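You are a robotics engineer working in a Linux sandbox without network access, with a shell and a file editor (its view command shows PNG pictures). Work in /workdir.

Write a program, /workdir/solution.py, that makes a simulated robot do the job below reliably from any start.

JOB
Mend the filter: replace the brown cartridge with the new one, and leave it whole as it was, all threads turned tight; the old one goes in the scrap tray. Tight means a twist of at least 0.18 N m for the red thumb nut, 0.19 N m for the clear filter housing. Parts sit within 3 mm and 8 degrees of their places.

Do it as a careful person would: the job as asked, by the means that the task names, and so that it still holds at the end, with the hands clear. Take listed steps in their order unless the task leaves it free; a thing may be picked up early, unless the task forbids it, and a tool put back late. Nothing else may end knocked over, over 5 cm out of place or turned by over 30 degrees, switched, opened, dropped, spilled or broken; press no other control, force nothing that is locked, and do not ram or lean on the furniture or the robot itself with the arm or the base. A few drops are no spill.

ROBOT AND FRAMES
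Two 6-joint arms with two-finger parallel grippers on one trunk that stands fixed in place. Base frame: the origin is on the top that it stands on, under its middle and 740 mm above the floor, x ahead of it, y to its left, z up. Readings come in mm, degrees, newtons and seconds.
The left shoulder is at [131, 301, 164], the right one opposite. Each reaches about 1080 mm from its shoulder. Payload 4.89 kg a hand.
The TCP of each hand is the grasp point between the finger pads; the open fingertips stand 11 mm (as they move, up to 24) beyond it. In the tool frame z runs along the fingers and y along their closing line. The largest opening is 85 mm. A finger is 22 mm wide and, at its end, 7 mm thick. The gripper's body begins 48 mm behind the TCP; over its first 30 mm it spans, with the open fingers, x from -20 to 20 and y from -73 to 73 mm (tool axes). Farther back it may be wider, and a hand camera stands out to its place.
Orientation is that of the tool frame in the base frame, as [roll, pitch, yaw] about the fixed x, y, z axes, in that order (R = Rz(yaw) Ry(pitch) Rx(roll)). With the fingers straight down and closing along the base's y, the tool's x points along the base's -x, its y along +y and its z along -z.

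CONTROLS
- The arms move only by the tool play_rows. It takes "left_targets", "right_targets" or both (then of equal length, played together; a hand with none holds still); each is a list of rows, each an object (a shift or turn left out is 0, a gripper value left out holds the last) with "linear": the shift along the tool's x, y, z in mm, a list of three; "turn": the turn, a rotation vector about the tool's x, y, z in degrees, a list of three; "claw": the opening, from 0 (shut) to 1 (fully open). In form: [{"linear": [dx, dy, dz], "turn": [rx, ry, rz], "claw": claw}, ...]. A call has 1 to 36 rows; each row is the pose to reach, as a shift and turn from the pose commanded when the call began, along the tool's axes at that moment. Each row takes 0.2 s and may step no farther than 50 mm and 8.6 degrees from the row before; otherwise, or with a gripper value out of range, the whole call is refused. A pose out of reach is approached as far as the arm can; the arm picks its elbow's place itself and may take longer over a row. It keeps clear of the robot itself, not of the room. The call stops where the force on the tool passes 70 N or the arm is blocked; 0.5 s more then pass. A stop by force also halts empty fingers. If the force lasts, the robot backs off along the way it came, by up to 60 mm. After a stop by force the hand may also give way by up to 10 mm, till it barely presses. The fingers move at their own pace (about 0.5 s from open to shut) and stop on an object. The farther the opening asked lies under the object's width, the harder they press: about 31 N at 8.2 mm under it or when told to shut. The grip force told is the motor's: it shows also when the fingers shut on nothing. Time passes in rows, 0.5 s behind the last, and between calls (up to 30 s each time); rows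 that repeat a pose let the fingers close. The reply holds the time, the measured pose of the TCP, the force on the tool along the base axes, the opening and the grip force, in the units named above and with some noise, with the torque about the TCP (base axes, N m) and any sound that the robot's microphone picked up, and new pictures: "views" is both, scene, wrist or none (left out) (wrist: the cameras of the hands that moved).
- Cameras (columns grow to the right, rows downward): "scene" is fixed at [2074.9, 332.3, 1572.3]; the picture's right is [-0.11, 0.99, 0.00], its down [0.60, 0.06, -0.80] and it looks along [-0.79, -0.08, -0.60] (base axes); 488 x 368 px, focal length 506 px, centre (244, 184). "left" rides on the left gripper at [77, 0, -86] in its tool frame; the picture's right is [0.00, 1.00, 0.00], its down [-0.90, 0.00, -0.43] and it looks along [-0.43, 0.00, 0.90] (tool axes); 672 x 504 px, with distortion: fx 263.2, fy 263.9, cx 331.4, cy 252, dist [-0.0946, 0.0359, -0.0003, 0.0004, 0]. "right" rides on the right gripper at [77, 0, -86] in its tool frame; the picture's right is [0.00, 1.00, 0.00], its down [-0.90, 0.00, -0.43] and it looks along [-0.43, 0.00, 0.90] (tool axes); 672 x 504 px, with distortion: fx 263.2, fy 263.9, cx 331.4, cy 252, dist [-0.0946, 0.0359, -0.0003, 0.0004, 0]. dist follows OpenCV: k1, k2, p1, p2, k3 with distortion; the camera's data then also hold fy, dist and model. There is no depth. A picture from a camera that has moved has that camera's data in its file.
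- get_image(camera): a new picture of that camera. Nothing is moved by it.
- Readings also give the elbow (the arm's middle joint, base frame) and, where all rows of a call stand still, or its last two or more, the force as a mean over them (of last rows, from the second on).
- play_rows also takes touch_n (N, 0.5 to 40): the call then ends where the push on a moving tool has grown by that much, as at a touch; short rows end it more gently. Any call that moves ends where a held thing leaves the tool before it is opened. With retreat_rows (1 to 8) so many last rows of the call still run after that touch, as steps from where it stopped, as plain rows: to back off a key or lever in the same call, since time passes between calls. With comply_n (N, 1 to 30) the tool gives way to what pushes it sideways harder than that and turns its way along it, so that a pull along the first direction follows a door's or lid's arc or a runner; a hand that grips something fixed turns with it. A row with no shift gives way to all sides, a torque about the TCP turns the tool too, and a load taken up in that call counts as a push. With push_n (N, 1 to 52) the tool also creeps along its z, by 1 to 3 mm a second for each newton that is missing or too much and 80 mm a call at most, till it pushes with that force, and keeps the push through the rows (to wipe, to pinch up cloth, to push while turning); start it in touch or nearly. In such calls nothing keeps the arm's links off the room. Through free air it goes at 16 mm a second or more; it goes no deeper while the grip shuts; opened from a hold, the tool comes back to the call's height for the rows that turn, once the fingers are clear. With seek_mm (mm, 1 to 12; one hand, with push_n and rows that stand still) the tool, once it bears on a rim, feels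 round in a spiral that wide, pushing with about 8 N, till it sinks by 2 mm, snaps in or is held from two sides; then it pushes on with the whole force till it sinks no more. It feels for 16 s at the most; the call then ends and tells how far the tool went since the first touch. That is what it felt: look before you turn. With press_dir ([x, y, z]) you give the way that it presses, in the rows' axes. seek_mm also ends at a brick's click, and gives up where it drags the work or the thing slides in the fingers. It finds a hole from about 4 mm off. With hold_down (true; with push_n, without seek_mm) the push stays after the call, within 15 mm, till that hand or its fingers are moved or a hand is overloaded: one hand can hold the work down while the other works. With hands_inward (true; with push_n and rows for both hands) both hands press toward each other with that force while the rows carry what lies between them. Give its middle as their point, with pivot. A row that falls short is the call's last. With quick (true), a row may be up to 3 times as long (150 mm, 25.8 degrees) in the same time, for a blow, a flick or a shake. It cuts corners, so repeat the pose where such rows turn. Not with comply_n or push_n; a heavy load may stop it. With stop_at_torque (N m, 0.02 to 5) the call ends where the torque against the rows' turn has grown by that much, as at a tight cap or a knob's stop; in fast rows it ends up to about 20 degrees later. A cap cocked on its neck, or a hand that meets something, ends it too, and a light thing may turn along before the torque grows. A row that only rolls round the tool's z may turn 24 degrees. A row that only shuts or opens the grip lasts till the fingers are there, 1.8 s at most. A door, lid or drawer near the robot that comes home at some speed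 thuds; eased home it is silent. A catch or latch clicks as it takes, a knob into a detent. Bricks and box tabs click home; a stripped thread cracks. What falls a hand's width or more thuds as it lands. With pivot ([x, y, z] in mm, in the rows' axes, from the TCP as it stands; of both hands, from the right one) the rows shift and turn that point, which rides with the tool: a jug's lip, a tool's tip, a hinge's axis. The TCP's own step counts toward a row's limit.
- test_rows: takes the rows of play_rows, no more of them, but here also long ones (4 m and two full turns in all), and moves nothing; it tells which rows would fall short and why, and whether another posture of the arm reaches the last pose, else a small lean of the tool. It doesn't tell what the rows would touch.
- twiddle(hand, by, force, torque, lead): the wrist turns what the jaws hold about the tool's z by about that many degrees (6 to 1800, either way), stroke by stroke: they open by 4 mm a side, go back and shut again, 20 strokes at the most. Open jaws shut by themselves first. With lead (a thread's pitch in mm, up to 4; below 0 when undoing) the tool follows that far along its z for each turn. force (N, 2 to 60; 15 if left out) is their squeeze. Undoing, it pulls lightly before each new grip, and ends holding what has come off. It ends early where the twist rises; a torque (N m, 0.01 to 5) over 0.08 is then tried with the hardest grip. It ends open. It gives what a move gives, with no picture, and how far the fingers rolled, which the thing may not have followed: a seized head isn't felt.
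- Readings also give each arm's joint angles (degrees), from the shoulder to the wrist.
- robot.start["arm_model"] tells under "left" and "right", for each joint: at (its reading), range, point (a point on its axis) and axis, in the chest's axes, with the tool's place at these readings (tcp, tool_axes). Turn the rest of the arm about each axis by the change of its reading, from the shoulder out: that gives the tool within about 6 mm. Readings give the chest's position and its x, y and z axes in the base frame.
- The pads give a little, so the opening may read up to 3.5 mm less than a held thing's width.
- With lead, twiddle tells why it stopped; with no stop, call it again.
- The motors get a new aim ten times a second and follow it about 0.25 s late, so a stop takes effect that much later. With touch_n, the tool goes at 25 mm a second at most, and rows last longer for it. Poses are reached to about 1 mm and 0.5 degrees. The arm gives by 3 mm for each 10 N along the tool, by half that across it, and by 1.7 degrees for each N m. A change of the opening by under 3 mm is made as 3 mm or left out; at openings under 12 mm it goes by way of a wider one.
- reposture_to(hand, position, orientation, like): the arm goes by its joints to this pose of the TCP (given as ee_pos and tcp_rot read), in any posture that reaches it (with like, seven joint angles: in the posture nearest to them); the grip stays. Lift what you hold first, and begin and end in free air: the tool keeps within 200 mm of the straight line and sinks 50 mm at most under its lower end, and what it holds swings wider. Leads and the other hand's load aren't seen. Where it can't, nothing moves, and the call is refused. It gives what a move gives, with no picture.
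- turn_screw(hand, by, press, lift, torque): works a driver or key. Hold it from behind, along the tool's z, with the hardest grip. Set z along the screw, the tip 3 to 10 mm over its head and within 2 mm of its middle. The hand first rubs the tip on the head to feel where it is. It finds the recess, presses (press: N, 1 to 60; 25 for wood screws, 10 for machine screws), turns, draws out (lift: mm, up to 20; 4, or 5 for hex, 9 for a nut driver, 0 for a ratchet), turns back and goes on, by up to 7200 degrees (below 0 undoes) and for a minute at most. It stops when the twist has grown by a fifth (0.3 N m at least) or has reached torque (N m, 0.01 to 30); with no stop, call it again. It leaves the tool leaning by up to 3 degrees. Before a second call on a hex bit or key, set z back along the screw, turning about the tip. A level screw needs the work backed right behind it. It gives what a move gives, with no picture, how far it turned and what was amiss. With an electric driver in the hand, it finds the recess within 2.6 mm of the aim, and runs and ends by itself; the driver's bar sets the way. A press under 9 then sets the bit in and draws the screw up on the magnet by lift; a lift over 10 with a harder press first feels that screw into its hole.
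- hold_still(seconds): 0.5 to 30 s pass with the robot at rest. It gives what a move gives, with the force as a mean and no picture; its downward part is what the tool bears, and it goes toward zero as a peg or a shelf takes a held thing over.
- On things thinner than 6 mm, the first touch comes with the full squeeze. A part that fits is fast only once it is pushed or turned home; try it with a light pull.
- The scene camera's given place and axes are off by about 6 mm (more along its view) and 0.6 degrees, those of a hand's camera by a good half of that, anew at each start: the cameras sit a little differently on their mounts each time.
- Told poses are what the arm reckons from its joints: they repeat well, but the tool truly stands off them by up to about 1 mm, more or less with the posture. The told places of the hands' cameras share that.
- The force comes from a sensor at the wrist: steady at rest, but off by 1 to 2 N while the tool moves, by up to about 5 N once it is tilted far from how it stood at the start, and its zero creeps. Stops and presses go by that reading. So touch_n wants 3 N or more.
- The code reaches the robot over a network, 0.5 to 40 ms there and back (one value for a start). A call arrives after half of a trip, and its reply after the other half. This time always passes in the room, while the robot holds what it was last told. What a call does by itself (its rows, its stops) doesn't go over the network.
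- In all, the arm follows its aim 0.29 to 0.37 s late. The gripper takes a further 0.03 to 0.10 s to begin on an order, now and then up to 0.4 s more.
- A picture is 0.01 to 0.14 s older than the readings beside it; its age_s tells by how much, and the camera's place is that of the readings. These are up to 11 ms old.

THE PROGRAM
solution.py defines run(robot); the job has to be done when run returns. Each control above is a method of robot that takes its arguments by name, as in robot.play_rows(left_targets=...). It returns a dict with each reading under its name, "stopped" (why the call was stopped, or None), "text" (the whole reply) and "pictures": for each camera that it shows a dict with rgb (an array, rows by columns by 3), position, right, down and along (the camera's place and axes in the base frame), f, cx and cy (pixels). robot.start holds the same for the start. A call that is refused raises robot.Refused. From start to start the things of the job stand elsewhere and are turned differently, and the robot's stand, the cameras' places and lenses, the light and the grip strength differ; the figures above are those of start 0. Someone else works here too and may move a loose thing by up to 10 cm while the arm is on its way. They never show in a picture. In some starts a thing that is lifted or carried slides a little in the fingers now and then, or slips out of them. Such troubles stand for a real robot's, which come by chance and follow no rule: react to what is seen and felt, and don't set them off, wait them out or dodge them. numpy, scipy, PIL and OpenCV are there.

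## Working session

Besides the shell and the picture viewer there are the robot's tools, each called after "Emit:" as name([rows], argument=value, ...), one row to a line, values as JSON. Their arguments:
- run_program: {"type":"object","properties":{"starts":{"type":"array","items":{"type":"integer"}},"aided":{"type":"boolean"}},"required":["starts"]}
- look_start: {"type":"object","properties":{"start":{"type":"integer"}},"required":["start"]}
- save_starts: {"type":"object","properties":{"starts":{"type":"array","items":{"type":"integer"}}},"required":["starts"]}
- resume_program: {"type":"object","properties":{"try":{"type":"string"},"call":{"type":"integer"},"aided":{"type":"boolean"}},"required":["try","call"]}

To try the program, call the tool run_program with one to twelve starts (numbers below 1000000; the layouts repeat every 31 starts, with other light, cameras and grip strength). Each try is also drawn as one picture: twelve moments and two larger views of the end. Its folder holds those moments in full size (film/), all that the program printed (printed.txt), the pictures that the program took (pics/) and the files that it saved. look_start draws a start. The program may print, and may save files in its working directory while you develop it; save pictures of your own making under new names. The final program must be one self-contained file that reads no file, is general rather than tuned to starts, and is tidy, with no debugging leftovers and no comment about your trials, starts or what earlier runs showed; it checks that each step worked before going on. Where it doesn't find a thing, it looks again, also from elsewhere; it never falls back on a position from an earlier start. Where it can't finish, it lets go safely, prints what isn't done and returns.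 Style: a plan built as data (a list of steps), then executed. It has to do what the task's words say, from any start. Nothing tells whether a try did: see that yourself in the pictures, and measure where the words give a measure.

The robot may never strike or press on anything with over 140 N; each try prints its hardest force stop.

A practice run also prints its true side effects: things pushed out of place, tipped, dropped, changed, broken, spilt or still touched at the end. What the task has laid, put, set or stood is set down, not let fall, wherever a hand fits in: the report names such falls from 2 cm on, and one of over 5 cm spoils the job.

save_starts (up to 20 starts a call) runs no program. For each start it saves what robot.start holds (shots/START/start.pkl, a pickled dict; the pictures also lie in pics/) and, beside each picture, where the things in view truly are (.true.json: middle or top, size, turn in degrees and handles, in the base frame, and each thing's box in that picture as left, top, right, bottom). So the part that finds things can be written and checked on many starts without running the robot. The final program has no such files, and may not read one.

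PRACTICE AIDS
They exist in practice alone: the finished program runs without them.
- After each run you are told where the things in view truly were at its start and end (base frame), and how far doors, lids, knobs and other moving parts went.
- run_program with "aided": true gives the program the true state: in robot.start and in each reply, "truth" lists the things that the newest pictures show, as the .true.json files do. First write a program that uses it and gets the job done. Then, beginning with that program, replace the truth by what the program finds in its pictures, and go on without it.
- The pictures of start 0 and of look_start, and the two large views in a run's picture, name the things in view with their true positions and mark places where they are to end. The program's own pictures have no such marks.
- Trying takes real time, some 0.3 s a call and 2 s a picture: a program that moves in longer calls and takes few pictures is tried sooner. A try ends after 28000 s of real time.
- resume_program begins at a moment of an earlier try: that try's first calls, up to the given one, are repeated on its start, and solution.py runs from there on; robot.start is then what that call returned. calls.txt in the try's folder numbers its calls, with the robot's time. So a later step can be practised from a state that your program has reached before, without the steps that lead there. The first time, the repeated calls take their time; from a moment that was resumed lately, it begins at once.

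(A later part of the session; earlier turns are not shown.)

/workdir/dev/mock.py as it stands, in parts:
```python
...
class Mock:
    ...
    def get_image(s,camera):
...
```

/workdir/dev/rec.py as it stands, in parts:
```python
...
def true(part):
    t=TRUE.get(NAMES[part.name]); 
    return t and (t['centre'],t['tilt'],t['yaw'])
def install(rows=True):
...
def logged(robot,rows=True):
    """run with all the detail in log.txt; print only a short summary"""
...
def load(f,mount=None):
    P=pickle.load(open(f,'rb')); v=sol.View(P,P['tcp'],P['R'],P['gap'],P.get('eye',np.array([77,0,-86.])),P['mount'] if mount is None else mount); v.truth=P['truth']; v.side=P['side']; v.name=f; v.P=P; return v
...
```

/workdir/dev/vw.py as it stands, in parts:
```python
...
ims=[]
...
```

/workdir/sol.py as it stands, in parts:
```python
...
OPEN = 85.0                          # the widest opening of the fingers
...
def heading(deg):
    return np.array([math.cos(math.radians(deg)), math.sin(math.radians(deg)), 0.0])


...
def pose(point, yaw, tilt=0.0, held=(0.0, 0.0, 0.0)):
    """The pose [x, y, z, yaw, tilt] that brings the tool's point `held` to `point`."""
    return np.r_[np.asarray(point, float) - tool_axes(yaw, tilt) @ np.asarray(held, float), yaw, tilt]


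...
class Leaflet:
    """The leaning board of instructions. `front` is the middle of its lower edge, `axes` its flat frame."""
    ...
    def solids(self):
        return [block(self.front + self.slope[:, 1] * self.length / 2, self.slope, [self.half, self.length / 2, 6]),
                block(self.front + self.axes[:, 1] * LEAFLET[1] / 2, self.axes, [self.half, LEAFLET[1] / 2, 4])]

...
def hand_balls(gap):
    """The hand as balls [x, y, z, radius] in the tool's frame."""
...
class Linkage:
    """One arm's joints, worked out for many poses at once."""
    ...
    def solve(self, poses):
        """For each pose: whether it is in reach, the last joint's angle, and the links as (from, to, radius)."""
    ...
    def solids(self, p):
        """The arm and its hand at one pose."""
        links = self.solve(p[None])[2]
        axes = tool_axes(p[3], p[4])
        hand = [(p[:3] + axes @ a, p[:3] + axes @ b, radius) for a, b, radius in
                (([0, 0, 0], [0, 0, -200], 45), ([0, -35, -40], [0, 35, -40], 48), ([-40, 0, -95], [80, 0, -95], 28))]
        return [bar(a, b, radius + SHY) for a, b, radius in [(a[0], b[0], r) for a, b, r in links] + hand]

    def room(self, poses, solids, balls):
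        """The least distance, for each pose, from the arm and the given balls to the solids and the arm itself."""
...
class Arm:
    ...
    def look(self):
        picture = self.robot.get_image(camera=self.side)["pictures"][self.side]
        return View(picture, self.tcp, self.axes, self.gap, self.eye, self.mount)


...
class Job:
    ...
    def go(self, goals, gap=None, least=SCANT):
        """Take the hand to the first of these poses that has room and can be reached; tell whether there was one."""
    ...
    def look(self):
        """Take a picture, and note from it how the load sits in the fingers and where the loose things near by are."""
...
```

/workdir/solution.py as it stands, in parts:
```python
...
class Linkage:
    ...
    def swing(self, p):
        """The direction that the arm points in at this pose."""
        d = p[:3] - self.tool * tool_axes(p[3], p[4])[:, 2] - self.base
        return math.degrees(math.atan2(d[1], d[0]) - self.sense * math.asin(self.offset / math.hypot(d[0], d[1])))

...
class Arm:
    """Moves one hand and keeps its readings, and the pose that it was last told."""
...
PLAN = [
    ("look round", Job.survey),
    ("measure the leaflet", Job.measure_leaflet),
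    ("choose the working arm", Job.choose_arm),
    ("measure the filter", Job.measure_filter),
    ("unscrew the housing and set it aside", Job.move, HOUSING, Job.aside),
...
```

Emit:
run_program(starts=[300,301,302,303,304,305,306,307,308,309,310])

```text
start 300: the program ran to its end; ended at 893 s after 448 calls; force stops 0; side effects: none; picture: runs/025_start300/film.png
truly, at the start (base frame, mm): new cartridge middle [194.0, -121.0, 20.0], turned -112.0 degrees; blue spacer ring middle [191.0, 92.0, 83.0], turned 45.0 degrees; black carbon block middle [191.0, 92.0, 108.0], turned 45.0 degrees; teal pressure disc middle [191.0, 92.0, 132.0], turned 45.0 degrees; clear filter housing middle [191.0, 92.0, 107.0], turned 45.0 degrees; brown cartridge middle [191.0, 92.0, 58.0], turned 45.0 degrees; filter scrap top [479.0, 288.0, 4.0], turned 9.0 degrees
truly, at the end (base frame, mm): new cartridge middle [191.0, 92.0, 58.0], turned -153.0 degrees; blue spacer ring middle [191.0, 92.0, 83.0], turned 5.0 degrees; black carbon block middle [191.0, 92.0, 108.0], turned 7.0 degrees; teal pressure disc middle [191.0, 92.0, 132.0], turned 34.0 degrees; clear filter housing middle [191.0, 92.0, 107.0], turned 54.0 degrees; brown cartridge middle [479.0, 287.0, 24.0], turned 55.0 degrees; filter scrap top [479.0, 288.0, 4.0], turned 9.0 degrees
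Done: look round
Done: measure the leaflet
Done: choose the working arm
Done: measure the filter
Done: unscrew the housing and set it aside
Done: measure the nut
Done: unscrew the nut and set it aside
Done: set the disc aside
Done: set the carbon block aside
Done: set the spacer aside
Done: put the brown cartridge in the scrap tray
Done: put the new cartridge on
Done: put the spacer back
Trouble: the fingers did not close on the carbon block.
Done: put the carbon block back
Done: put the disc back
Done: screw the nut on tight
Done: screw the housing on tight
Done: take the hand away

start 301: the program ran to its end; ended at 907 s after 460 calls; force stops 0; side effects: none; picture: runs/025_start301/film.png
truly, at the start (base frame, mm): new cartridge middle [191.0, 275.0, 20.0], turned -173.0 degrees; blue spacer ring middle [230.0, 100.0, 83.0], turned -90.0 degrees; black carbon block middle [230.0, 100.0, 108.0], turned -90.0 degrees; teal pressure disc middle [230.0, 100.0, 132.0], turned -90.0 degrees; clear filter housing middle [230.0, 100.0, 107.0], turned -90.0 degrees; brown cartridge middle [230.0, 100.0, 58.0], turned -90.0 degrees; leaflet middle [513.0, 436.0, 133.0], turned -74.0 degrees
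truly, at the end (base frame, mm): new cartridge middle [230.0, 101.0, 58.0], turned -73.0 degrees; blue spacer ring middle [230.0, 100.0, 83.0], turned 51.0 degrees; black carbon block middle [230.0, 99.0, 108.0], turned -81.0 degrees; teal pressure disc middle [231.0, 100.0, 132.0], turned -111.0 degrees; clear filter housing middle [230.0, 100.0, 107.0], turned -73.0 degrees; brown cartridge middle [111.0, -185.0, 24.0], turned -149.0 degrees; filter scrap top [108.0, -184.0, 4.0], turned -61.0 degrees
Done: look round
Done: measure the leaflet
Done: choose the working arm
Done: measure the filter
Done: unscrew the housing and set it aside
Done: measure the nut
Done: unscrew the nut and set it aside
Done: set the disc aside
Done: set the carbon block aside
Done: set the spacer aside
Done: put the brown cartridge in the scrap tray
Done: put the new cartridge on
Done: put the spacer back
Done: put the carbon block back
Done: put the disc back
Trouble: what the hand held slipped out of it.
Done: screw the nut on tight
Done: screw the housing on tight
Done: take the hand away

start 302: the program ran to its end; ended at 891 s after 456 calls; force stops 0; side effects: none; picture: runs/025_start302/film.png
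truly, at the start (base frame, mm): new cartridge middle [-2.0, -222.0, 20.0], turned -58.0 degrees; blue spacer ring middle [120.0, -120.0, 83.0], turned 45.0 degrees; black carbon block middle [120.0, -120.0, 108.0], turned 45.0 degrees; teal pressure disc middle [120.0, -120.0, 132.0], turned 45.0 degrees; clear filter housing middle [120.0, -120.0, 107.0], turned 45.0 degrees; brown cartridge middle [120.0, -120.0, 58.0], turned 45.0 degrees; filter scrap top [307.0, 195.0, 4.0], turned 20.0 degrees; scrap tray middle [307.0, 195.0, 18.0], turned 20.0 degrees
truly, at the end (base frame, mm): new cartridge middle [120.0, -121.0, 58.0], turned 152.0 degrees; blue spacer ring middle [120.0, -120.0, 83.0], turned -5.0 degrees; black carbon block middle [121.0, -119.0, 108.0], turned 45.0 degrees; teal pressure disc middle [120.0, -120.0, 132.0], turned -135.0 degrees; clear filter housing middle [120.0, -120.0, 107.0], turned -133.0 degrees; brown cartridge middle [306.0, 195.0, 24.0], turned 104.0 degrees; filter scrap top [307.0, 195.0, 4.0], turned 20.0 degrees
Done: look round
Done: measure the leaflet
Done: choose the working arm
Done: measure the filter
Done: unscrew the housing and set it aside
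Done: measure the nut
Done: unscrew the nut and set it aside
Done: set the disc aside
Done: set the carbon block aside
Done: set the spacer aside
Done: put the brown cartridge in the scrap tray
Done: put the new cartridge on
Done: put the spacer back
Done: put the carbon block back
Done: put the disc back
Done: screw the nut on tight
Done: screw the housing on tight
Done: take the hand away

start 303: the program ran to its end; ended at 864 s after 442 calls; force stops 0; side effects: none; picture: runs/025_start303/film.png
truly, at the start (base frame, mm): new cartridge middle [337.0, -162.0, 20.0], turned 104.0 degrees; blue spacer ring middle [262.0, -21.0, 83.0], turned 135.0 degrees; black carbon block middle [262.0, -21.0, 108.0], turned 135.0 degrees; teal pressure disc middle [262.0, -21.0, 132.0], turned 135.0 degrees; clear filter housing middle [262.0, -21.0, 107.0], turned 135.0 degrees; brown cartridge middle [262.0, -21.0, 58.0], turned 135.0 degrees; filter scrap top [12.0, 206.0, 4.0], turned 112.0 degrees; leaflet middle [171.0, -245.0, 133.0], turned 134.0 degrees
truly, at the end (base frame, mm): new cartridge middle [262.0, -22.0, 58.0], turned 105.0 degrees; blue spacer ring middle [262.0, -21.0, 83.0], turned 86.0 degrees; black carbon block middle [261.0, -22.0, 108.0], turned 175.0 degrees; teal pressure disc middle [261.0, -21.0, 132.0], turned 125.0 degrees; clear filter housing middle [262.0, -21.0, 107.0], turned 142.0 degrees; brown cartridge middle [12.0, 198.0, 24.0], turned 15.0 degrees; filter scrap top [12.0, 206.0, 4.0], turned 112.0 degrees; leaflet middle [176.0, -243.0, 133.0], turned 134.0 degrees
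Done: look round
Done: measure the leaflet
Done: choose the working arm
Done: measure the filter
Done: unscrew the housing and set it aside
Done: measure the nut
Done: unscrew the nut and set it aside
Done: set the disc aside
Done: set the carbon block aside
Done: set the spacer aside
Done: put the brown cartridge in the scrap tray
Done: put the new cartridge on
Done: put the spacer back
Done: put the carbon block back
Done: put the disc back
Done: screw the nut on tight
Done: screw the housing on tight
Done: take the hand away

start 304: the program ran to its end; ended at 893 s after 448 calls; force stops 0; side effects: none; picture: runs/025_start304/film.png
truly, at the start (base frame, mm): blue spacer ring middle [130.0, 100.0, 83.0], turned -90.0 degrees; black carbon block middle [130.0, 100.0, 108.0], turned -90.0 degrees; teal pressure disc middle [130.0, 100.0, 132.0], turned -90.0 degrees; red thumb nut middle [130.0, 100.0, 145.0], turned -90.0 degrees; clear filter housing middle [130.0, 100.0, 107.0], turned -90.0 degrees; brown cartridge middle [130.0, 100.0, 58.0], turned -90.0 degrees; leaflet middle [390.0, 349.0, 133.0], turned -85.0 degrees
truly, at the end (base frame, mm): new cartridge middle [130.0, 100.0, 58.0], turned 30.0 degrees; blue spacer ring middle [130.0, 100.0, 83.0], turned -99.0 degrees; black carbon block middle [131.0, 100.0, 108.0], turned -95.0 degrees; teal pressure disc middle [130.0, 100.0, 132.0], turned -20.0 degrees; red thumb nut middle [130.0, 100.0, 145.0], turned 35.0 degrees; clear filter housing middle [130.0, 100.0, 107.0], turned -81.0 degrees; brown cartridge middle [183.0, -115.0, 24.0], turned 170.0 degrees; filter scrap top [179.0, -115.0, 4.0], turned -98.0 degrees
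Done: look round
Done: measure the leaflet
Done: choose the working arm
Done: measure the filter
Done: unscrew the housing and set it aside
Done: measure the nut
Done: unscrew the nut and set it aside
Done: set the disc aside
Done: set the carbon block aside
Done: set the spacer aside
Done: put the brown cartridge in the scrap tray
Done: put the new cartridge on
Done: put the spacer back
Done: put the carbon block back
Done: put the disc back
Done: screw the nut on tight
Done: screw the housing on tight
Done: take the hand away

start 305: the program ran to its end; ended at 904 s after 456 calls; force stops 0; side effects: none; picture: runs/025_start305/film.png
truly, at the start (base frame, mm): new cartridge middle [300.0, -77.0, 20.0], turned -74.0 degrees; blue spacer ring middle [191.0, 92.0, 83.0], turned 45.0 degrees; black carbon block middle [191.0, 92.0, 108.0], turned 45.0 degrees; teal pressure disc middle [191.0, 92.0, 132.0], turned 45.0 degrees; clear filter housing middle [191.0, 92.0, 107.0], turned 45.0 degrees; brown cartridge middle [191.0, 92.0, 58.0], turned 45.0 degrees; filter scrap top [310.0, 352.0, 4.0], turned 67.0 degrees; scrap tray middle [310.0, 352.0, 18.0], turned 67.0 degrees
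truly, at the end (base frame, mm): new cartridge middle [192.0, 92.0, 58.0], turned -95.0 degrees; blue spacer ring middle [191.0, 93.0, 83.0], turned -43.0 degrees; black carbon block middle [191.0, 93.0, 108.0], turned 46.0 degrees; teal pressure disc middle [191.0, 92.0, 132.0], turned 115.0 degrees; clear filter housing middle [191.0, 92.0, 107.0], turned -128.0 degrees; brown cartridge middle [311.0, 352.0, 24.0], turned 105.0 degrees; filter scrap top [310.0, 352.0, 4.0], turned 67.0 degrees
Done: look round
Done: measure the leaflet
Done: choose the working arm
Done: measure the filter
Done: unscrew the housing and set it aside
Done: measure the nut
Done: unscrew the nut and set it aside
Done: set the disc aside
Done: set the carbon block aside
Done: set the spacer aside
Done: put the brown cartridge in the scrap tray
Done: put the new cartridge on
Done: put the spacer back
Done: put the carbon block back
Done: put the disc back
Done: screw the nut on tight
Done: screw the housing on tight
Done: take the hand away

start 306: the program ran to its end; ended at 949 s after 461 calls; force stops 0; side effects: none; picture: runs/025_start306/film.png
truly, at the start (base frame, mm): new cartridge middle [117.0, 177.0, 20.0], turned -103.0 degrees; blue spacer ring middle [230.0, 0.0, 83.0], turned -90.0 degrees; black carbon block middle [230.0, 0.0, 108.0], turned -90.0 degrees; teal pressure disc middle [230.0, 0.0, 132.0], turned -90.0 degrees; red thumb nut middle [230.0, 0.0, 145.0], turned -90.0 degrees; clear filter housing middle [230.0, 0.0, 107.0], turned -90.0 degrees; brown cartridge middle [230.0, 0.0, 58.0], turned -90.0 degrees; filter scrap top [136.0, -211.0, 4.0], turned -92.0 degrees; leaflet middle [474.0, 315.0, 133.0], turned -102.0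 degrees
truly, at the end (base frame, mm): new cartridge middle [230.0, 0.0, 58.0], turned -13.0 degrees; blue spacer ring middle [230.0, 1.0, 83.0], turned -92.0 degrees; black carbon block middle [230.0, 0.0, 108.0], turned -102.0 degrees; teal pressure disc middle [230.0, 0.0, 132.0], turned 29.0 degrees; red thumb nut middle [230.0, 0.0, 145.0], turned 82.0 degrees; clear filter housing middle [230.0, 0.0, 107.0], turned -79.0 degrees; brown cartridge middle [137.0, -210.0, 24.0], turned -179.0 degrees; filter scrap top [136.0, -211.0, 4.0], turned -92.0 degrees
Done: look round
Done: measure the leaflet
Done: choose the working arm
Done: measure the filter
Done: unscrew the housing and set it aside
Done: measure the nut
Done: unscrew the nut and set it aside
Done: set the disc aside
Done: set the carbon block aside
Done: set the spacer aside
Done: put the brown cartridge in the scrap tray
Done: put the new cartridge on
Done: put the spacer back
Done: put the carbon block back
Done: put the disc back
Done: screw the nut on tight
Done: screw the housing on tight
Done: take the hand away

start 307: the program ran to its end; ended at 876 s after 442 calls; force stops 0; side effects: none; picture: runs/025_start307/film.png
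truly, at the start (base frame, mm): new cartridge middle [397.0, -49.0, 20.0], turned -25.0 degrees; blue spacer ring middle [262.0, -21.0, 83.0], turned 135.0 degrees; black carbon block middle [262.0, -21.0, 108.0], turned 135.0 degrees; teal pressure disc middle [262.0, -21.0, 132.0], turned 135.0 degrees; red thumb nut middle [262.0, -21.0, 145.0], turned 135.0 degrees; clear filter housing middle [262.0, -21.0, 107.0], turned 135.0 degrees; brown cartridge middle [262.0, -21.0, 58.0], turned 135.0 degrees; filter scrap top [171.0, 217.0, 4.0], turned 123.0 degrees; leaflet middle [276.0, -372.0, 133.0], turned 127.0 degrees
truly, at the end (base frame, mm): new cartridge middle [262.0, -22.0, 58.0], turned -35.0 degrees; blue spacer ring middle [262.0, -21.0, 83.0], turned -5.0 degrees; black carbon block middle [262.0, -21.0, 108.0], turned 136.0 degrees; teal pressure disc middle [262.0, -21.0, 132.0], turned 115.0 degrees; clear filter housing middle [262.0, -21.0, 107.0], turned 144.0 degrees; brown cartridge middle [170.0, 215.0, 24.0], turned -175.0 degrees; filter scrap top [171.0, 217.0, 4.0], turned 123.0 degrees
Done: look round
Done: measure the leaflet
Done: choose the working arm
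Done: measure the filter
Done: unscrew the housing and set it aside
Done: measure the nut
Done: unscrew the nut and set it aside
Done: set the disc aside
Done: set the carbon block aside
Done: set the spacer aside
Done: put the brown cartridge in the scrap tray
Done: put the new cartridge on
Done: put the spacer back
Done: put the carbon block back
Done: put the disc back
Done: screw the nut on tight
Done: screw the housing on tight
Done: take the hand away

start 308: the program ran to its end; ended at 906 s after 470 calls; force stops 0; side effects: none; picture: runs/025_start308/film.png
truly, at the start (base frame, mm): blue spacer ring middle [230.0, 0.0, 83.0], turned -90.0 degrees; black carbon block middle [230.0, 0.0, 108.0], turned -90.0 degrees; teal pressure disc middle [230.0, 0.0, 132.0], turned -90.0 degrees; clear filter housing middle [230.0, 0.0, 107.0], turned -90.0 degrees; brown cartridge middle [230.0, 0.0, 58.0], turned -90.0 degrees; filter scrap top [138.0, -197.0, 4.0], turned -88.0 degrees; leaflet middle [463.0, 327.0, 133.0], turned -82.0 degrees
truly, at the end (base frame, mm): new cartridge middle [230.0, -1.0, 58.0], turned 166.0 degrees; blue spacer ring middle [231.0, 0.0, 83.0], turned 25.0 degrees; black carbon block middle [230.0, 0.0, 108.0], turned -67.0 degrees; teal pressure disc middle [230.0, 0.0, 132.0], turned -45.0 degrees; clear filter housing middle [230.0, 0.0, 107.0], turned -78.0 degrees; brown cartridge middle [144.0, -195.0, 24.0], turned 169.0 degrees; filter scrap top [138.0, -197.0, 4.0], turned -88.0 degrees
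Done: look round
Done: measure the leaflet
Done: choose the working arm
Done: measure the filter
Done: unscrew the housing and set it aside
Done: measure the nut
Done: unscrew the nut and set it aside
Trouble: what the hand held slipped out of it.
Trouble: what the hand held slipped out of it.
Done: set the disc aside
Done: set the carbon block aside
Done: set the spacer aside
Done: put the brown cartridge in the scrap tray
Done: put the new cartridge on
Done: put the spacer back
Done: put the carbon block back
Done: put the disc back
Done: screw the nut on tight
Done: screw the housing on tight
Done: take the hand away

start 309: the program ran to its end; ended at 904 s after 463 calls; force stops 0; side effects: none; picture: runs/025_start309/film.png
truly, at the start (base frame, mm): new cartridge middle [227.0, 291.0, 20.0], turned -70.0 degrees; blue spacer ring middle [230.0, 100.0, 83.0], turned -90.0 degrees; black carbon block middle [230.0, 100.0, 108.0], turned -90.0 degrees; teal pressure disc middle [230.0, 100.0, 132.0], turned -90.0 degrees; clear filter housing middle [230.0, 100.0, 107.0], turned -90.0 degrees; brown cartridge middle [230.0, 100.0, 58.0], turned -90.0 degrees; filter scrap top [116.0, -161.0, 4.0], turned -80.0 degrees; leaflet middle [509.0, 270.0, 133.0], turned -103.0 degrees
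truly, at the end (base frame, mm): new cartridge middle [231.0, 100.0, 58.0], turned 19.0 degrees; blue spacer ring middle [230.0, 101.0, 83.0], turned -115.0 degrees; black carbon block middle [230.0, 101.0, 108.0], turned -89.0 degrees; teal pressure disc middle [230.0, 100.0, 132.0], turned -58.0 degrees; clear filter housing middle [230.0, 100.0, 107.0], turned 99.0 degrees; brown cartridge middle [116.0, -165.0, 24.0], turned 161.0 degrees; filter scrap top [116.0, -161.0, 4.0], turned -80.0 degrees
Done: look round
Done: measure the leaflet
Done: choose the working arm
Done: measure the filter
Done: unscrew the housing and set it aside
Done: measure the nut
Done: unscrew the nut and set it aside
Done: set the disc aside
Done: set the carbon block aside
Done: set the spacer aside
Done: put the brown cartridge in the scrap tray
Done: put the new cartridge on
Trouble: the fingers did not close on the blue spacer.
Done: put the spacer back
Done: put the carbon block back
Done: put the disc back
Done: screw the nut on tight
Done: screw the housing on tight
Done: take the hand away

start 310: the program ran to its end; ended at 906 s after 468 calls; force stops 0; side effects: none; picture: runs/025_start310/film.png
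truly, at the start (base frame, mm): new cartridge middle [192.0, -47.0, 20.0], turned 134.0 degrees; blue spacer ring middle [191.0, 92.0, 83.0], turned 45.0 degrees; black carbon block middle [191.0, 92.0, 108.0], turned 45.0 degrees; teal pressure disc middle [191.0, 92.0, 132.0], turned 45.0 degrees; red thumb nut middle [191.0, 92.0, 145.0], turned 45.0 degrees; clear filter housing middle [191.0, 92.0, 107.0], turned 45.0 degrees; brown cartridge middle [191.0, 92.0, 58.0], turned 45.0 degrees; filter scrap top [338.0, 280.0, 4.0], turned 9.0 degrees
truly, at the end (base frame, mm): new cartridge middle [191.0, 92.0, 58.0], turned 114.0 degrees; blue spacer ring middle [191.0, 92.0, 83.0], turned 17.0 degrees; black carbon block middle [191.0, 92.0, 108.0], turned 75.0 degrees; teal pressure disc middle [191.0, 92.0, 132.0], turned 18.0 degrees; red thumb nut middle [191.0, 92.0, 145.0], turned -148.0 degrees; clear filter housing middle [191.0, 92.0, 107.0], turned 60.0 degrees; brown cartridge middle [338.0, 282.0, 24.0], turned 55.0 degrees; filter scrap top [338.0, 280.0, 4.0], turned 9.0 degrees
Done: look round
Done: measure the leaflet
Done: choose the working arm
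Done: measure the filter
Trouble: what the hand held slipped out of it.
Done: unscrew the housing and set it aside
Done: measure the nut
Done: unscrew the nut and set it aside
Done: set the disc aside
Done: set the carbon block aside
Done: set the spacer aside
Done: put the brown cartridge in the scrap tray
Done: put the new cartridge on
Done: put the spacer back
Done: put the carbon block back
Done: put the disc back
Done: screw the nut on tight
Done: screw the housing on tight
Done: take the hand away
```

View /workdir/runs/025_start303/film.png

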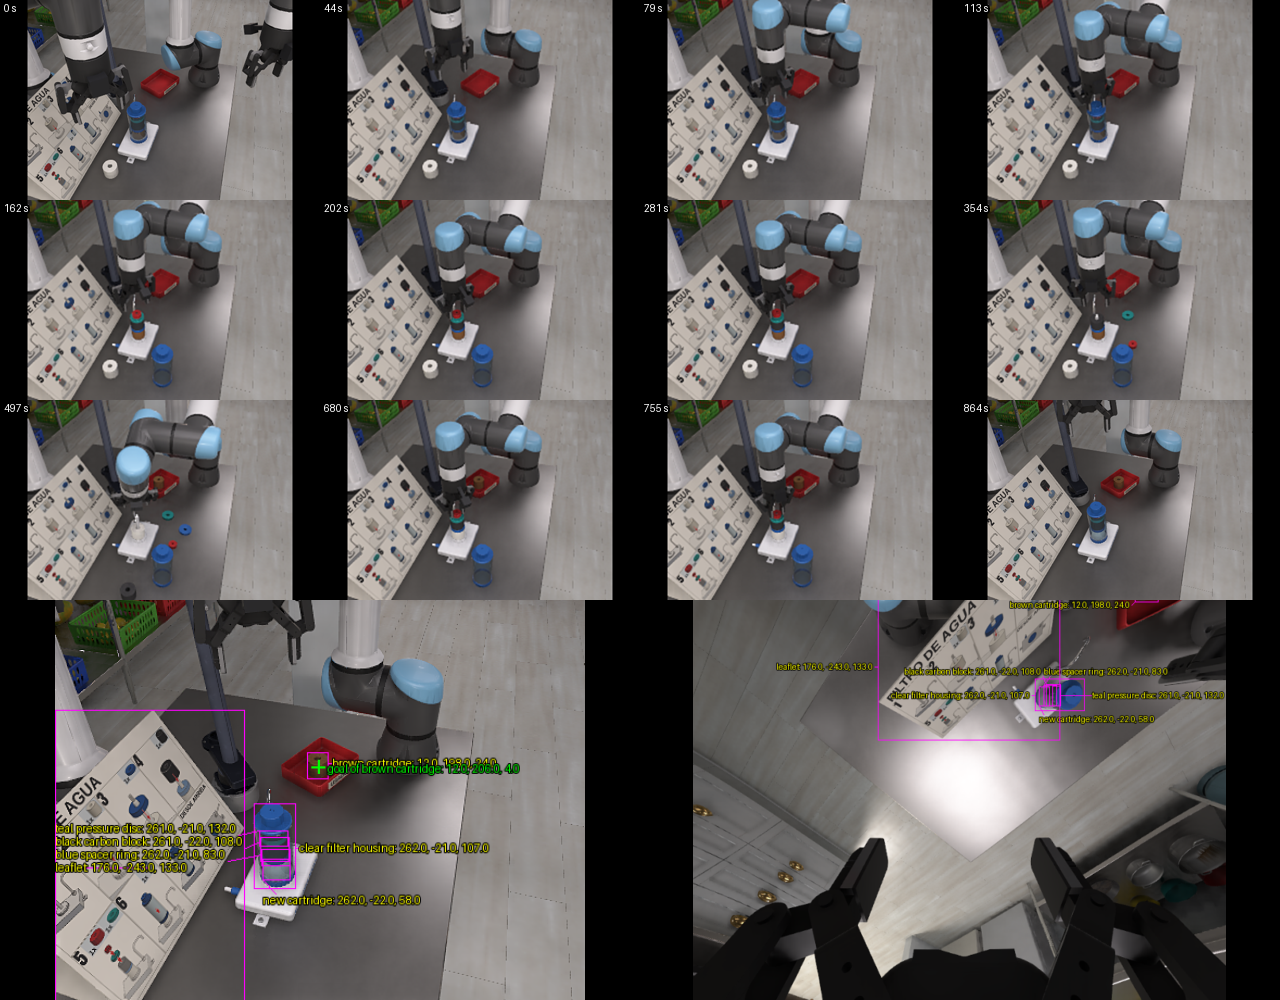

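```bash
cd /workdir; ls runs/025_start303/film runs/025_start303/pics | head -40 | tr '\n' ' '; cat dev/lspics.py; cat dev/vw.py
```

```text
runs/025_start303/film: 00_0s.png 01_44s.png 02_79s.png 03_113s.png 04_162s.png 05_202s.png 06_281s.png 07_354s.png 08_497s.png 09_680s.png 10_755s.png 11_864s.png  runs/025_start303/pics: 000_left.json 000_left.png 000_right.json 000_right.png 000_scene.json 000_scene.png 002_left.json 002_left.png 004_left.json 004_left.png 007_left.json 007_left.png 009_left.json 009_left.png 011_left.json 011_left.png 014_left.json 014_left.png 016_right.json 016_right.png 018_right.json 018_right.png 021_right.json 021_right.png 023_right.json import sys,glob; sys.path[:0]=['/workdir','/workdir/dev']
import json, numpy as np, math
fs=sorted(glob.glob(sys.argv[1]+'/pics/*.json'))[3:]
a=np.radians(25.3); T=np.array([[0,1,0],[-np.cos(a),0,-np.sin(a)],[-np.sin(a),0,np.cos(a)]]).T
for f in fs[int(sys.argv[2]):int(sys.argv[3]) if len(sys.argv)>3 else None]:
    P=json.load(open(f)); R=np.stack([P[k] for k in('right','down','along')],1)@T.T; t=P['position']-R@[77,0,-86]
    print(f.split('/')[-1][:5],'(%.0f %.0f %.0f y%.0f t%.0f)'%(*t,math.degrees(math.atan2(R[0,1],-R[1,1])),math.degrees(math.atan2(R[2,0],-R[2,2]))),end='; ')
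print()
import sys, pickle, cv2, numpy as np
# usage: vw.py out cols scale [x0,y0,x1,y1] files...
out,cols,sc=sys.argv[1],int(sys.argv[2]),float(sys.argv[3]); fs=sys.argv[4:]; crop=None
if ',' in fs[0]: crop=[int(x) for x in fs[0].split(',')]; fs=fs[1:]
ims=[]
for f in fs:
    im=cv2.cvtColor(pickle.load(open(f,'rb'))['rgb'],cv2.COLOR_RGB2BGR) if f.endswith('pkl') else cv2.imread(f)
    if crop: im=im[crop[1]:crop[3],crop[0]:crop[2]]
    im=cv2.resize(im,None,fx=sc,fy=sc,interpolation=cv2.INTER_CUBIC if sc>1 else cv2.INTER_AREA)
    if ims and im.shape!=ims[0].shape: im=cv2.resize(im,ims[0].shape[1::-1])
    cv2.putText(im,f.split('/')[-1][:-4],(3,14),0,0.5,(0,255,255),1)
    ims.append(im)
while len(ims)%cols: ims.append(np.zeros_like(ims[0]))
cv2.imwrite(out,np.vstack([np.hstack(ims[i:i+cols]) for i in range(0,len(ims),cols)]))
```

```bash
cd /workdir; python3 - <<'E'
import cv2,glob,numpy as np
fs=sorted(glob.glob('runs/025_start303/film/*.png')); ims=[cv2.imread(f,0).astype(np.float32) for f in fs]; print(ims[0].shape)
h,w=ims[0].shape; box=(slice(int(.65*h),int(.95*h)),slice(0,int(.12*w)))
for f,i in zip(fs,ims): print(f[-12:],np.round(cv2.phaseCorrelate(ims[0][box].copy(),i[box].copy())[0],2))
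E
python3 dev/lspics.py runs/025_start303 0 22; head -40 runs/025_start303/calls.txt | tr '\n' ';'
```

```text
(400, 640)
lm/00_0s.png [0. 0.]
m/01_44s.png [0.76 1.56]
m/02_79s.png [0.74 1.58]
/03_113s.png [0.75 1.53]
/04_162s.png [0.73 1.54]
/05_202s.png [0.74 1.54]
/06_281s.png [0.73 1.55]
/07_354s.png [0.76 1.55]
/08_497s.png [0.75 1.57]
/09_680s.png [0.76 1.56]
/10_755s.png [0.75 1.55]
/11_864s.png [0.88 1.66]
002_l (507 236 460 y-166 t5); 004_l (456 242 460 y-165 t5); 007_l (426 244 505 y-165 t5); 009_l (348 195 546 y-165 t50); 011_l (297 200 545 y-165 t50); 014_l (267 202 590 y-165 t50); 016_r (466 -158 461 y170 t5); 018_r (417 -172 461 y170 t5); 021_r (388 -180 506 y170 t5); 023_r (304 -129 546 y170 t50); 025_r (256 -143 545 y170 t50); 028_r (227 -151 590 y170 t50); 037_l (262 -25 331 y-180 t0); 039_l (262 -25 371 y90 t20); 042_l (263 -25 331 y-0 t-0); 044_l (262 -25 236 y-0 t-0); 047_l (263 -26 251 y90 t25); 049_l (262 -25 236 y90 t-0); 052_l (263 -25 236 y180 t-0); 094_l (444 -22 239 y-170 t-0); 100_l (442 -22 239 y-170 t-0); 102_l (264 -21 201 y180 t-1); 
1 1.8 s play_rows;2 1.8 s get_image;3 3.5 s play_rows;4 3.5 s get_image;5 5.1 s play_rows;6 5.1 s get_image;7 7.8 s play_rows;8 7.8 s get_image;9 9.4 s play_rows;10 9.4 s get_image;11 11.1 s play_rows;12 11.1 s get_image;13 13.4 s play_rows;14 13.4 s get_image;15 15.1 s play_rows;16 15.1 s get_image;17 16.7 s play_rows;18 16.8 s get_image;19 19.7 s play_rows;20 19.7 s get_image;21 21.3 s play_rows;22 21.3 s get_image;23 23.0 s play_rows;24 23.0 s get_image;25 37.4 s play_rows;26 38.3 s play_rows;27 39.2 s play_rows;28 40.0 s play_rows;29 40.9 s play_rows;30 44.4 s play_rows;31 44.4 s get_image;32 48.4 s play_rows;33 48.4 s get_image;34 52.4 s play_rows;35 52.4 s get_image;36 54.5 s play_rows;37 54.5 s get_image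;38 58.5 s play_rows;39 58.5 s get_image;40 60.8 s play_rows;
```

```bash
cd /workdir; cat > dev/stub_leaf.py <<'E'
import sys; sys.path[:0]=['/workdir','/workdir/dev']
import rec, sol, numpy as np
def run(robot):
    del sol.PLAN[3:]
    play=sol.Arm.play
    def pl(self,poses,*a,**k):
        r=play(self,poses,*a,**k)
        rep=robot.get_image(camera='scene'); t=[t for t in rep['truth'] if t['name']=='leaflet']
        print('      LEAF',self.side,'swing %.0f'%self.linkage.swing(self.told),t and (t[0]['centre'],t[0]['yaw'],t[0]['tilt']))
        return r
    sol.Arm.play=pl
    rec.logged(robot)
E
cp dev/stub_leaf.py solution.py
```

```text
(no output)
```

Emit:
run_program(starts=[303], aided=true)

```text
start 303: the program ran to its end; ended at 41 s after 46 calls; force stops 0; side effects: none; picture: runs/026_start303/film.png
truly, at the start (base frame, mm): new cartridge middle [337.0, -162.0, 20.0], turned 104.0 degrees; blue spacer ring middle [262.0, -21.0, 83.0], turned 135.0 degrees; black carbon block middle [262.0, -21.0, 108.0], turned 135.0 degrees; teal pressure disc middle [262.0, -21.0, 132.0], turned 135.0 degrees; clear filter housing middle [262.0, -21.0, 107.0], turned 135.0 degrees; brown cartridge middle [262.0, -21.0, 58.0], turned 135.0 degrees; filter scrap top [12.0, 206.0, 4.0], turned 112.0 degrees; leaflet middle [171.0, -245.0, 133.0], turned 134.0 degrees
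truly, at the end (base frame, mm): new cartridge middle [337.0, -162.0, 20.0], turned 104.0 degrees; blue spacer ring middle [262.0, -21.0, 83.0], turned 135.0 degrees; black carbon block middle [262.0, -21.0, 108.0], turned 135.0 degrees; teal pressure disc middle [262.0, -21.0, 132.0], turned 135.0 degrees; clear filter housing middle [262.0, -21.0, 107.0], turned 135.0 degrees; brown cartridge middle [262.0, -21.0, 58.0], turned 135.0 degrees; filter scrap top [12.0, 206.0, 4.0], turned 112.0 degrees
Done: choose the working arm
```

```bash
cd /workdir; cp keep/sol_v2.py solution.py; cut -c1-130 runs/026_start303/log.txt
```

```text
      LEAF left swing -5 ([171.0, -245.0, 133.0], 134.0, 0)
        . t2 [505.1 236.4 458.8 194.6   5. ] at [505.5 236.3 458.6] f [-0.2 -0.3 -0.2] tz 0.00 gap 85.3 sq 0 
      LEAF left swing -5 ([171.0, -245.0, 133.0], 134.0, 0)
        . t3 [455.3 241.  458.8 194.6   5. ] at [455.4 241.  458.9] f [-0.1 -0.5  0.1] tz 0.02 gap 85.3 sq 0 
      LEAF left swing -5 ([171.0, -245.0, 133.0], 134.0, 0)
        . t5 [425.5 243.8 503.8 194.6   5. ] at [425.4 244.  503.5] f [-0.4 -0.7 -0.1] tz -0.01 gap 85.3 sq 0 
    leaflet None TRUE ([171.0, -245.0, 133.0], 134.0)
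      LEAF left swing -5 ([171.0, -245.0, 133.0], 134.0, 0)
        . t8 [346.1 194.9 544.4 194.6  50. ] at [346.1 194.7 544.1] f [-1.2  0.5  3.9] tz 0.09 gap 85.3 sq 0 
      LEAF left swing -5 ([171.0, -245.0, 133.0], 134.0, 0)
        . t10 [296.3 199.5 544.4 194.6  50. ] at [296.6 199.3 544.9] f [-0.7  0.1  4. ] tz 0.01 gap 85.3 sq 0 
      LEAF left swing -5 ([171.0, -245.0, 133.0], 134.0, 0)
        . t11 [266.4 202.3 589.4 194.6  50. ] at [266.8 202.3 589.4] f [-0.9  0.5  3.9] tz 0.06 gap 85.3 sq 0 
    leaflet (array([ 169.9, -257.7,    0. ]), '134', '224', True) TRUE ([171.0, -245.0, 133.0], 134.0)
      LEAF right swing 16 []
        . t13 [ 465.  -157.   459.4  169.7    5. ] at [ 464.9 -157.3  459.4] f [-0.4  0.9 -0.7] tz 0.00 gap 85.3 sq 0 
      LEAF right swing 16 []
        . t15 [ 416.9 -170.6  459.4  169.7    5. ] at [ 417.  -170.5  459.8] f [-0.5  0.7 -0.2] tz 0.01 gap 85.3 sq 0 
      LEAF right swing 16 []
        . t17 [ 388.  -178.7  504.4  169.7    5. ] at [ 387.9 -178.6  504.4] f [ 0.   0.3 -0.4] tz 0.00 gap 85.3 sq 0 
    leaflet (array([ 172. , -258.8,    0. ]), '134', '222', True) TRUE ([171.0, -245.0, 133.0], 134.0)
      LEAF right swing 16 []
        . t20 [ 303.7 -127.7  544.8  169.7   50. ] at [ 303.6 -127.9  545.4] f [-3.3  0.6  1.8] tz 0.01 gap 85.3 sq 0 
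      LEAF right swing 16 []
        . t21 [ 255.5 -141.3  544.8  169.7   50. ] at [ 256.  -141.8  544.9] f [-3.3  0.4  2.1] tz 0.00 gap 85.3 sq 0 
      LEAF right swing 16 []
        . t23 [ 226.7 -149.4  589.8  169.7   50. ] at [ 226.6 -149.3  589.5] f [-3.2  0.9  1.8] tz 0.05 gap 85.3 sq 0 
    leaflet (array([ 167.1, -253.7,    0. ]), '134', '215', True) TRUE ([171.0, -245.0, 133.0], 134.0)
    find_turn (v1,v3,v4,v6) [262.5 -25.    0. ] -> 136 
Done: look round
Done: measure the leaflet
    arrange -> (-12.17,([ 312.4 -209.6  608.5  195.7    0. ],[ 326.3 -227.4  608.5  191.8    0. ],[ 338.9 -246.1  608.5  187.9    
    arrange -> (-12.83,([346.4 258.7 607.9 174.7   0. ],[388.5 431.  607.9 206.    0. ],[334.8 600.2 607.9 237.4   0. ],[201.1 716
      LEAF right swing 16 []
        . t37 [ 312.4 -209.6  608.5  195.7    0. ] at [ 312.1 -209.3  608.7] f [-0.2  0.  -0.3] tz -0.01 gap 85.3 sq 0 
      LEAF right swing 12 []
        . t38 [ 326.3 -227.4  608.5  191.8    0. ] at [ 326.7 -227.5  608.9] f [0.2 1.2 0. ] tz -0.01 gap 85.3 sq 0 
      LEAF right swing 8 []
        . t39 [ 338.9 -246.1  608.5  187.9    0. ] at [ 338.8 -246.   608. ] f [ 0.   0.6 -0.2] tz -0.01 gap 85.3 sq 0 
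      LEAF right swing 4 []
        . t40 [ 350.2 -265.7  608.5  183.9    0. ] at [ 350.5 -266.2  608.7] f [-0.4  0.4  0.3] tz -0.01 gap 85.3 sq 0 
      LEAF right swing 0 []
        . t41 [ 360.1 -286.   608.5  180.     0. ] at [ 360.  -286.3  608.6] f [ 0.2  0.4 -0.1] tz 0.00 gap 85.3 sq 0 
Done: choose the working arm
```

```bash
cd /workdir; python3 - <<'E'
import cv2,glob,numpy as np
fs=sorted(glob.glob('runs/026_start303/pics/*scene.png')); ims=[cv2.imread(f,0).astype(np.float32) for f in fs]; print(ims[0].shape)
E
python3 dev/vw.py /tmp/o.png 3 0.9 $(ls runs/026_start303/pics/*scene.png | sed -n '1p;13p;18p')
```

```text
(368, 488)
```

View /tmp/o.png

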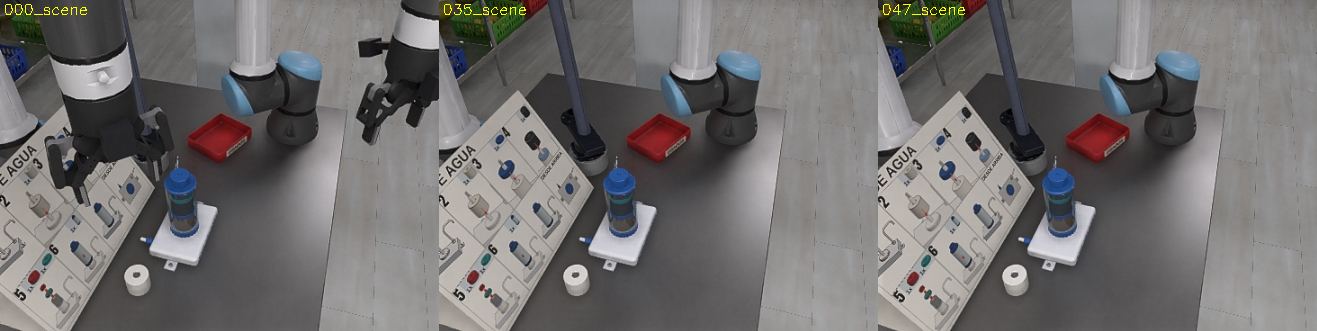

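```bash
cd /workdir; python3 - <<'E'
import cv2,glob,numpy as np
fs=sorted(glob.glob('runs/026_start303/pics/*scene.png')); ims=[cv2.imread(f,0).astype(np.float32) for f in fs]
box=(slice(260,360),slice(0,70))
for f,i in zip(fs,ims): print(f[-13:-10],np.round(cv2.phaseCorrelate(ims[0][box].copy(),i[box].copy())[0],2),end='; ')
E
cat > /tmp/t1.py <<'E'
import sys,pickle,glob; sys.path[:0]=['/workdir','/workdir/dev']
from sol import *
st=pickle.load(open('shots/24/start.pkl','rb'))
L=Linkage(st,'right'); Lf=Leaflet(np.array([171,-245,0.])-96.5*heading(224),134,210,True)
for p in ([465,-157,459.4,169.7,5],[303.7,-127.7,544.8,169.7,50],[312.4,-209.6,608.5,195.7,0],[338.9,-246.1,608.5,187.9,0],[360.1,-286,608.5,180,0]):
    p=np.array([p]); print(p,[L.room(p,[s],hand_balls(85)).round() for s in Lf.solids()])
    links=L.solve(p)[2]
    print('   ',[round(float(min(Lf.solids()[0](a[0]+t*(b[0]-a[0])) for t in np.linspace(0,1,30))-r)) for a,b,r in links[:3]])
print(st['right_joint angles'])
E
python3 /tmp/t1.py
```

```text
000 [0. 0.]; 002 [0.01 0.  ]; 005 [ 0.01 -0.01]; 008 [ 0.01 -0.02]; 011 [ 0.01 -0.01]; 014 [-0.01 -0.01]; 017 [-0.01  0.  ]; 020 [0.01 0.01]; 023 [-0.01 -0.02]; 026 [-0.   -0.03]; 029 [ 0.01 -0.02]; 032 [-0.01 -0.01]; 035 [ 0. -0.]; 039 [-0.01 -0.01]; 041 [ 0. -0.]; 043 [ 0.   -0.02]; 045 [-0.  0.]; 047 [0.99 1.61]; [[ 465.  -157.   459.4  169.7    5. ]] [array([45.]), array([66.])]
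    [118, 60, 44]
[[ 303.7 -127.7  544.8  169.7   50. ]] [array([30.]), array([75.])]
    [118, 60, 30]
[[ 312.4 -209.6  608.5  195.7    0. ]] [array([60.]), array([64.])]
    [118, 60, 62]
[[ 338.9 -246.1  608.5  187.9    0. ]] [array([45.]), array([64.])]
    [118, 45, 44]
[[ 360.1 -286.   608.5  180.     0. ]] [array([29.]), array([64.])]
    [118, 32, 28]
[10.9, -12.5, 0.0, 95.4, 82.9, 89.9, 10.9]
```

```bash
cd /workdir; python3 dev/vw.py /tmp/o.png 2 1.35 shots/4/pics/000_scene.png shots/22/pics/000_scene.png; python3 -c "
import json
for t in json.load(open('shots/22/pics/000_scene.true.json'))['things']:
    if t['name']=='leaflet': print(t)"
```

```text
{'name': 'leaflet', 'centre': [514.0, 436.0, 133.0], 'size': [420.0, 193.0, 265.0], 'yaw': -74.0, 'tilt': 0, 'foot_top_z': [0.0, 265.0], 'box': [240, 36, 347, 177]}
```

View /tmp/o.png

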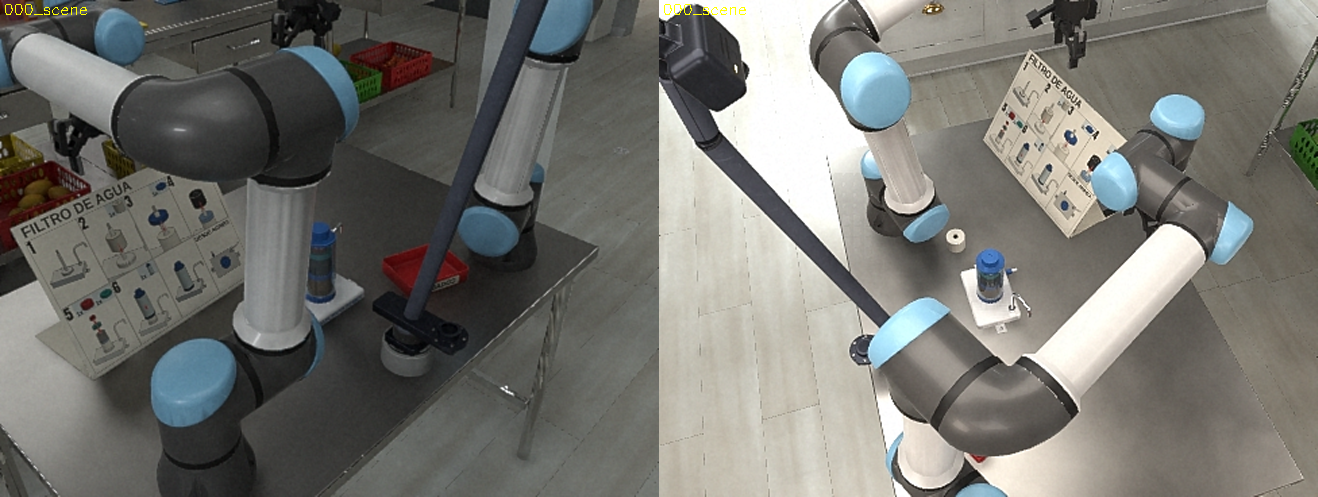

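```bash
cd /workdir; cat > solution.py <<'E'
import sys; sys.path[:0]=['/workdir','/workdir/dev']
import rec, sol, numpy as np
from sol import *
def run(robot):
    rec.install(False)
    J=Job(robot); J.arm,J.idle=J.arms
    L=J.scene.leaflet=Leaflet(np.array([514,436,0.])-96.5*heading(16),-74,215,True)
    for x,y,z,t in ((-330,170,170,45),(-300,300,200,45),(-100,330,260,25),(0,330,260,25),(-380,100,150,50)):
        p=L.front+L.axes@[x,y,z]; d=L.front+L.axes@[0,110,0]-p; yaw=math.degrees(math.atan2(d[1],d[0]))
        for s in (1,):
            if J.go([pose(p,yaw,t+k) for k in (25,10,0)],OPEN): J.arm.look(); print(x,y,J.arm.told)
E
```

```text
(no output)
```

Emit:
run_program(starts=[22], aided=true)

```text
start 22: the program ran to its end; ended at 19 s after 11 calls; force stops 0; side effects: none; picture: runs/027_start22/film.png
truly, at the start (base frame, mm): new cartridge middle [191.0, 275.0, 20.0], turned -173.0 degrees; blue spacer ring middle [230.0, 100.0, 83.0], turned -90.0 degrees; black carbon block middle [230.0, 100.0, 108.0], turned -90.0 degrees; teal pressure disc middle [230.0, 100.0, 132.0], turned -90.0 degrees; clear filter housing middle [230.0, 100.0, 107.0], turned -90.0 degrees; brown cartridge middle [230.0, 100.0, 58.0], turned -90.0 degrees; leaflet middle [514.0, 436.0, 133.0], turned -74.0 degrees
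truly, at the end (base frame, mm): new cartridge middle [191.0, 275.0, 20.0], turned -173.0 degrees; blue spacer ring middle [230.0, 100.0, 83.0], turned -90.0 degrees; black carbon block middle [230.0, 100.0, 108.0], turned -90.0 degrees; teal pressure disc middle [230.0, 100.0, 132.0], turned -90.0 degrees; red thumb nut middle [230.0, 100.0, 145.0], turned -90.0 degrees; clear filter housing middle [230.0, 100.0, 107.0], turned -90.0 degrees; brown cartridge middle [230.0, 100.0, 58.0], turned -90.0 degrees; leaflet middle [514.0, 436.0, 133.0], turned -74.0 degrees
-330 170 [493.8 773.5 170.1 275.7  70. ]
-300 300 [627.1 780.4 200.2 253.6  44.9]
-100 330 [710.9 596.7 260.1 220.4  35. ]
0 330 [738.6 500.3 260.2 196.   25. ]
-380 100 [412.4 802.2 149.9 287.5  74.9]
```

```bash
cd /workdir; cp keep/sol_v2.py solution.py; python3 dev/vw.py /tmp/o.png 2 0.9 $(ls runs/027_start22/v*.pkl | head -4)
```

```text
(no output)
```

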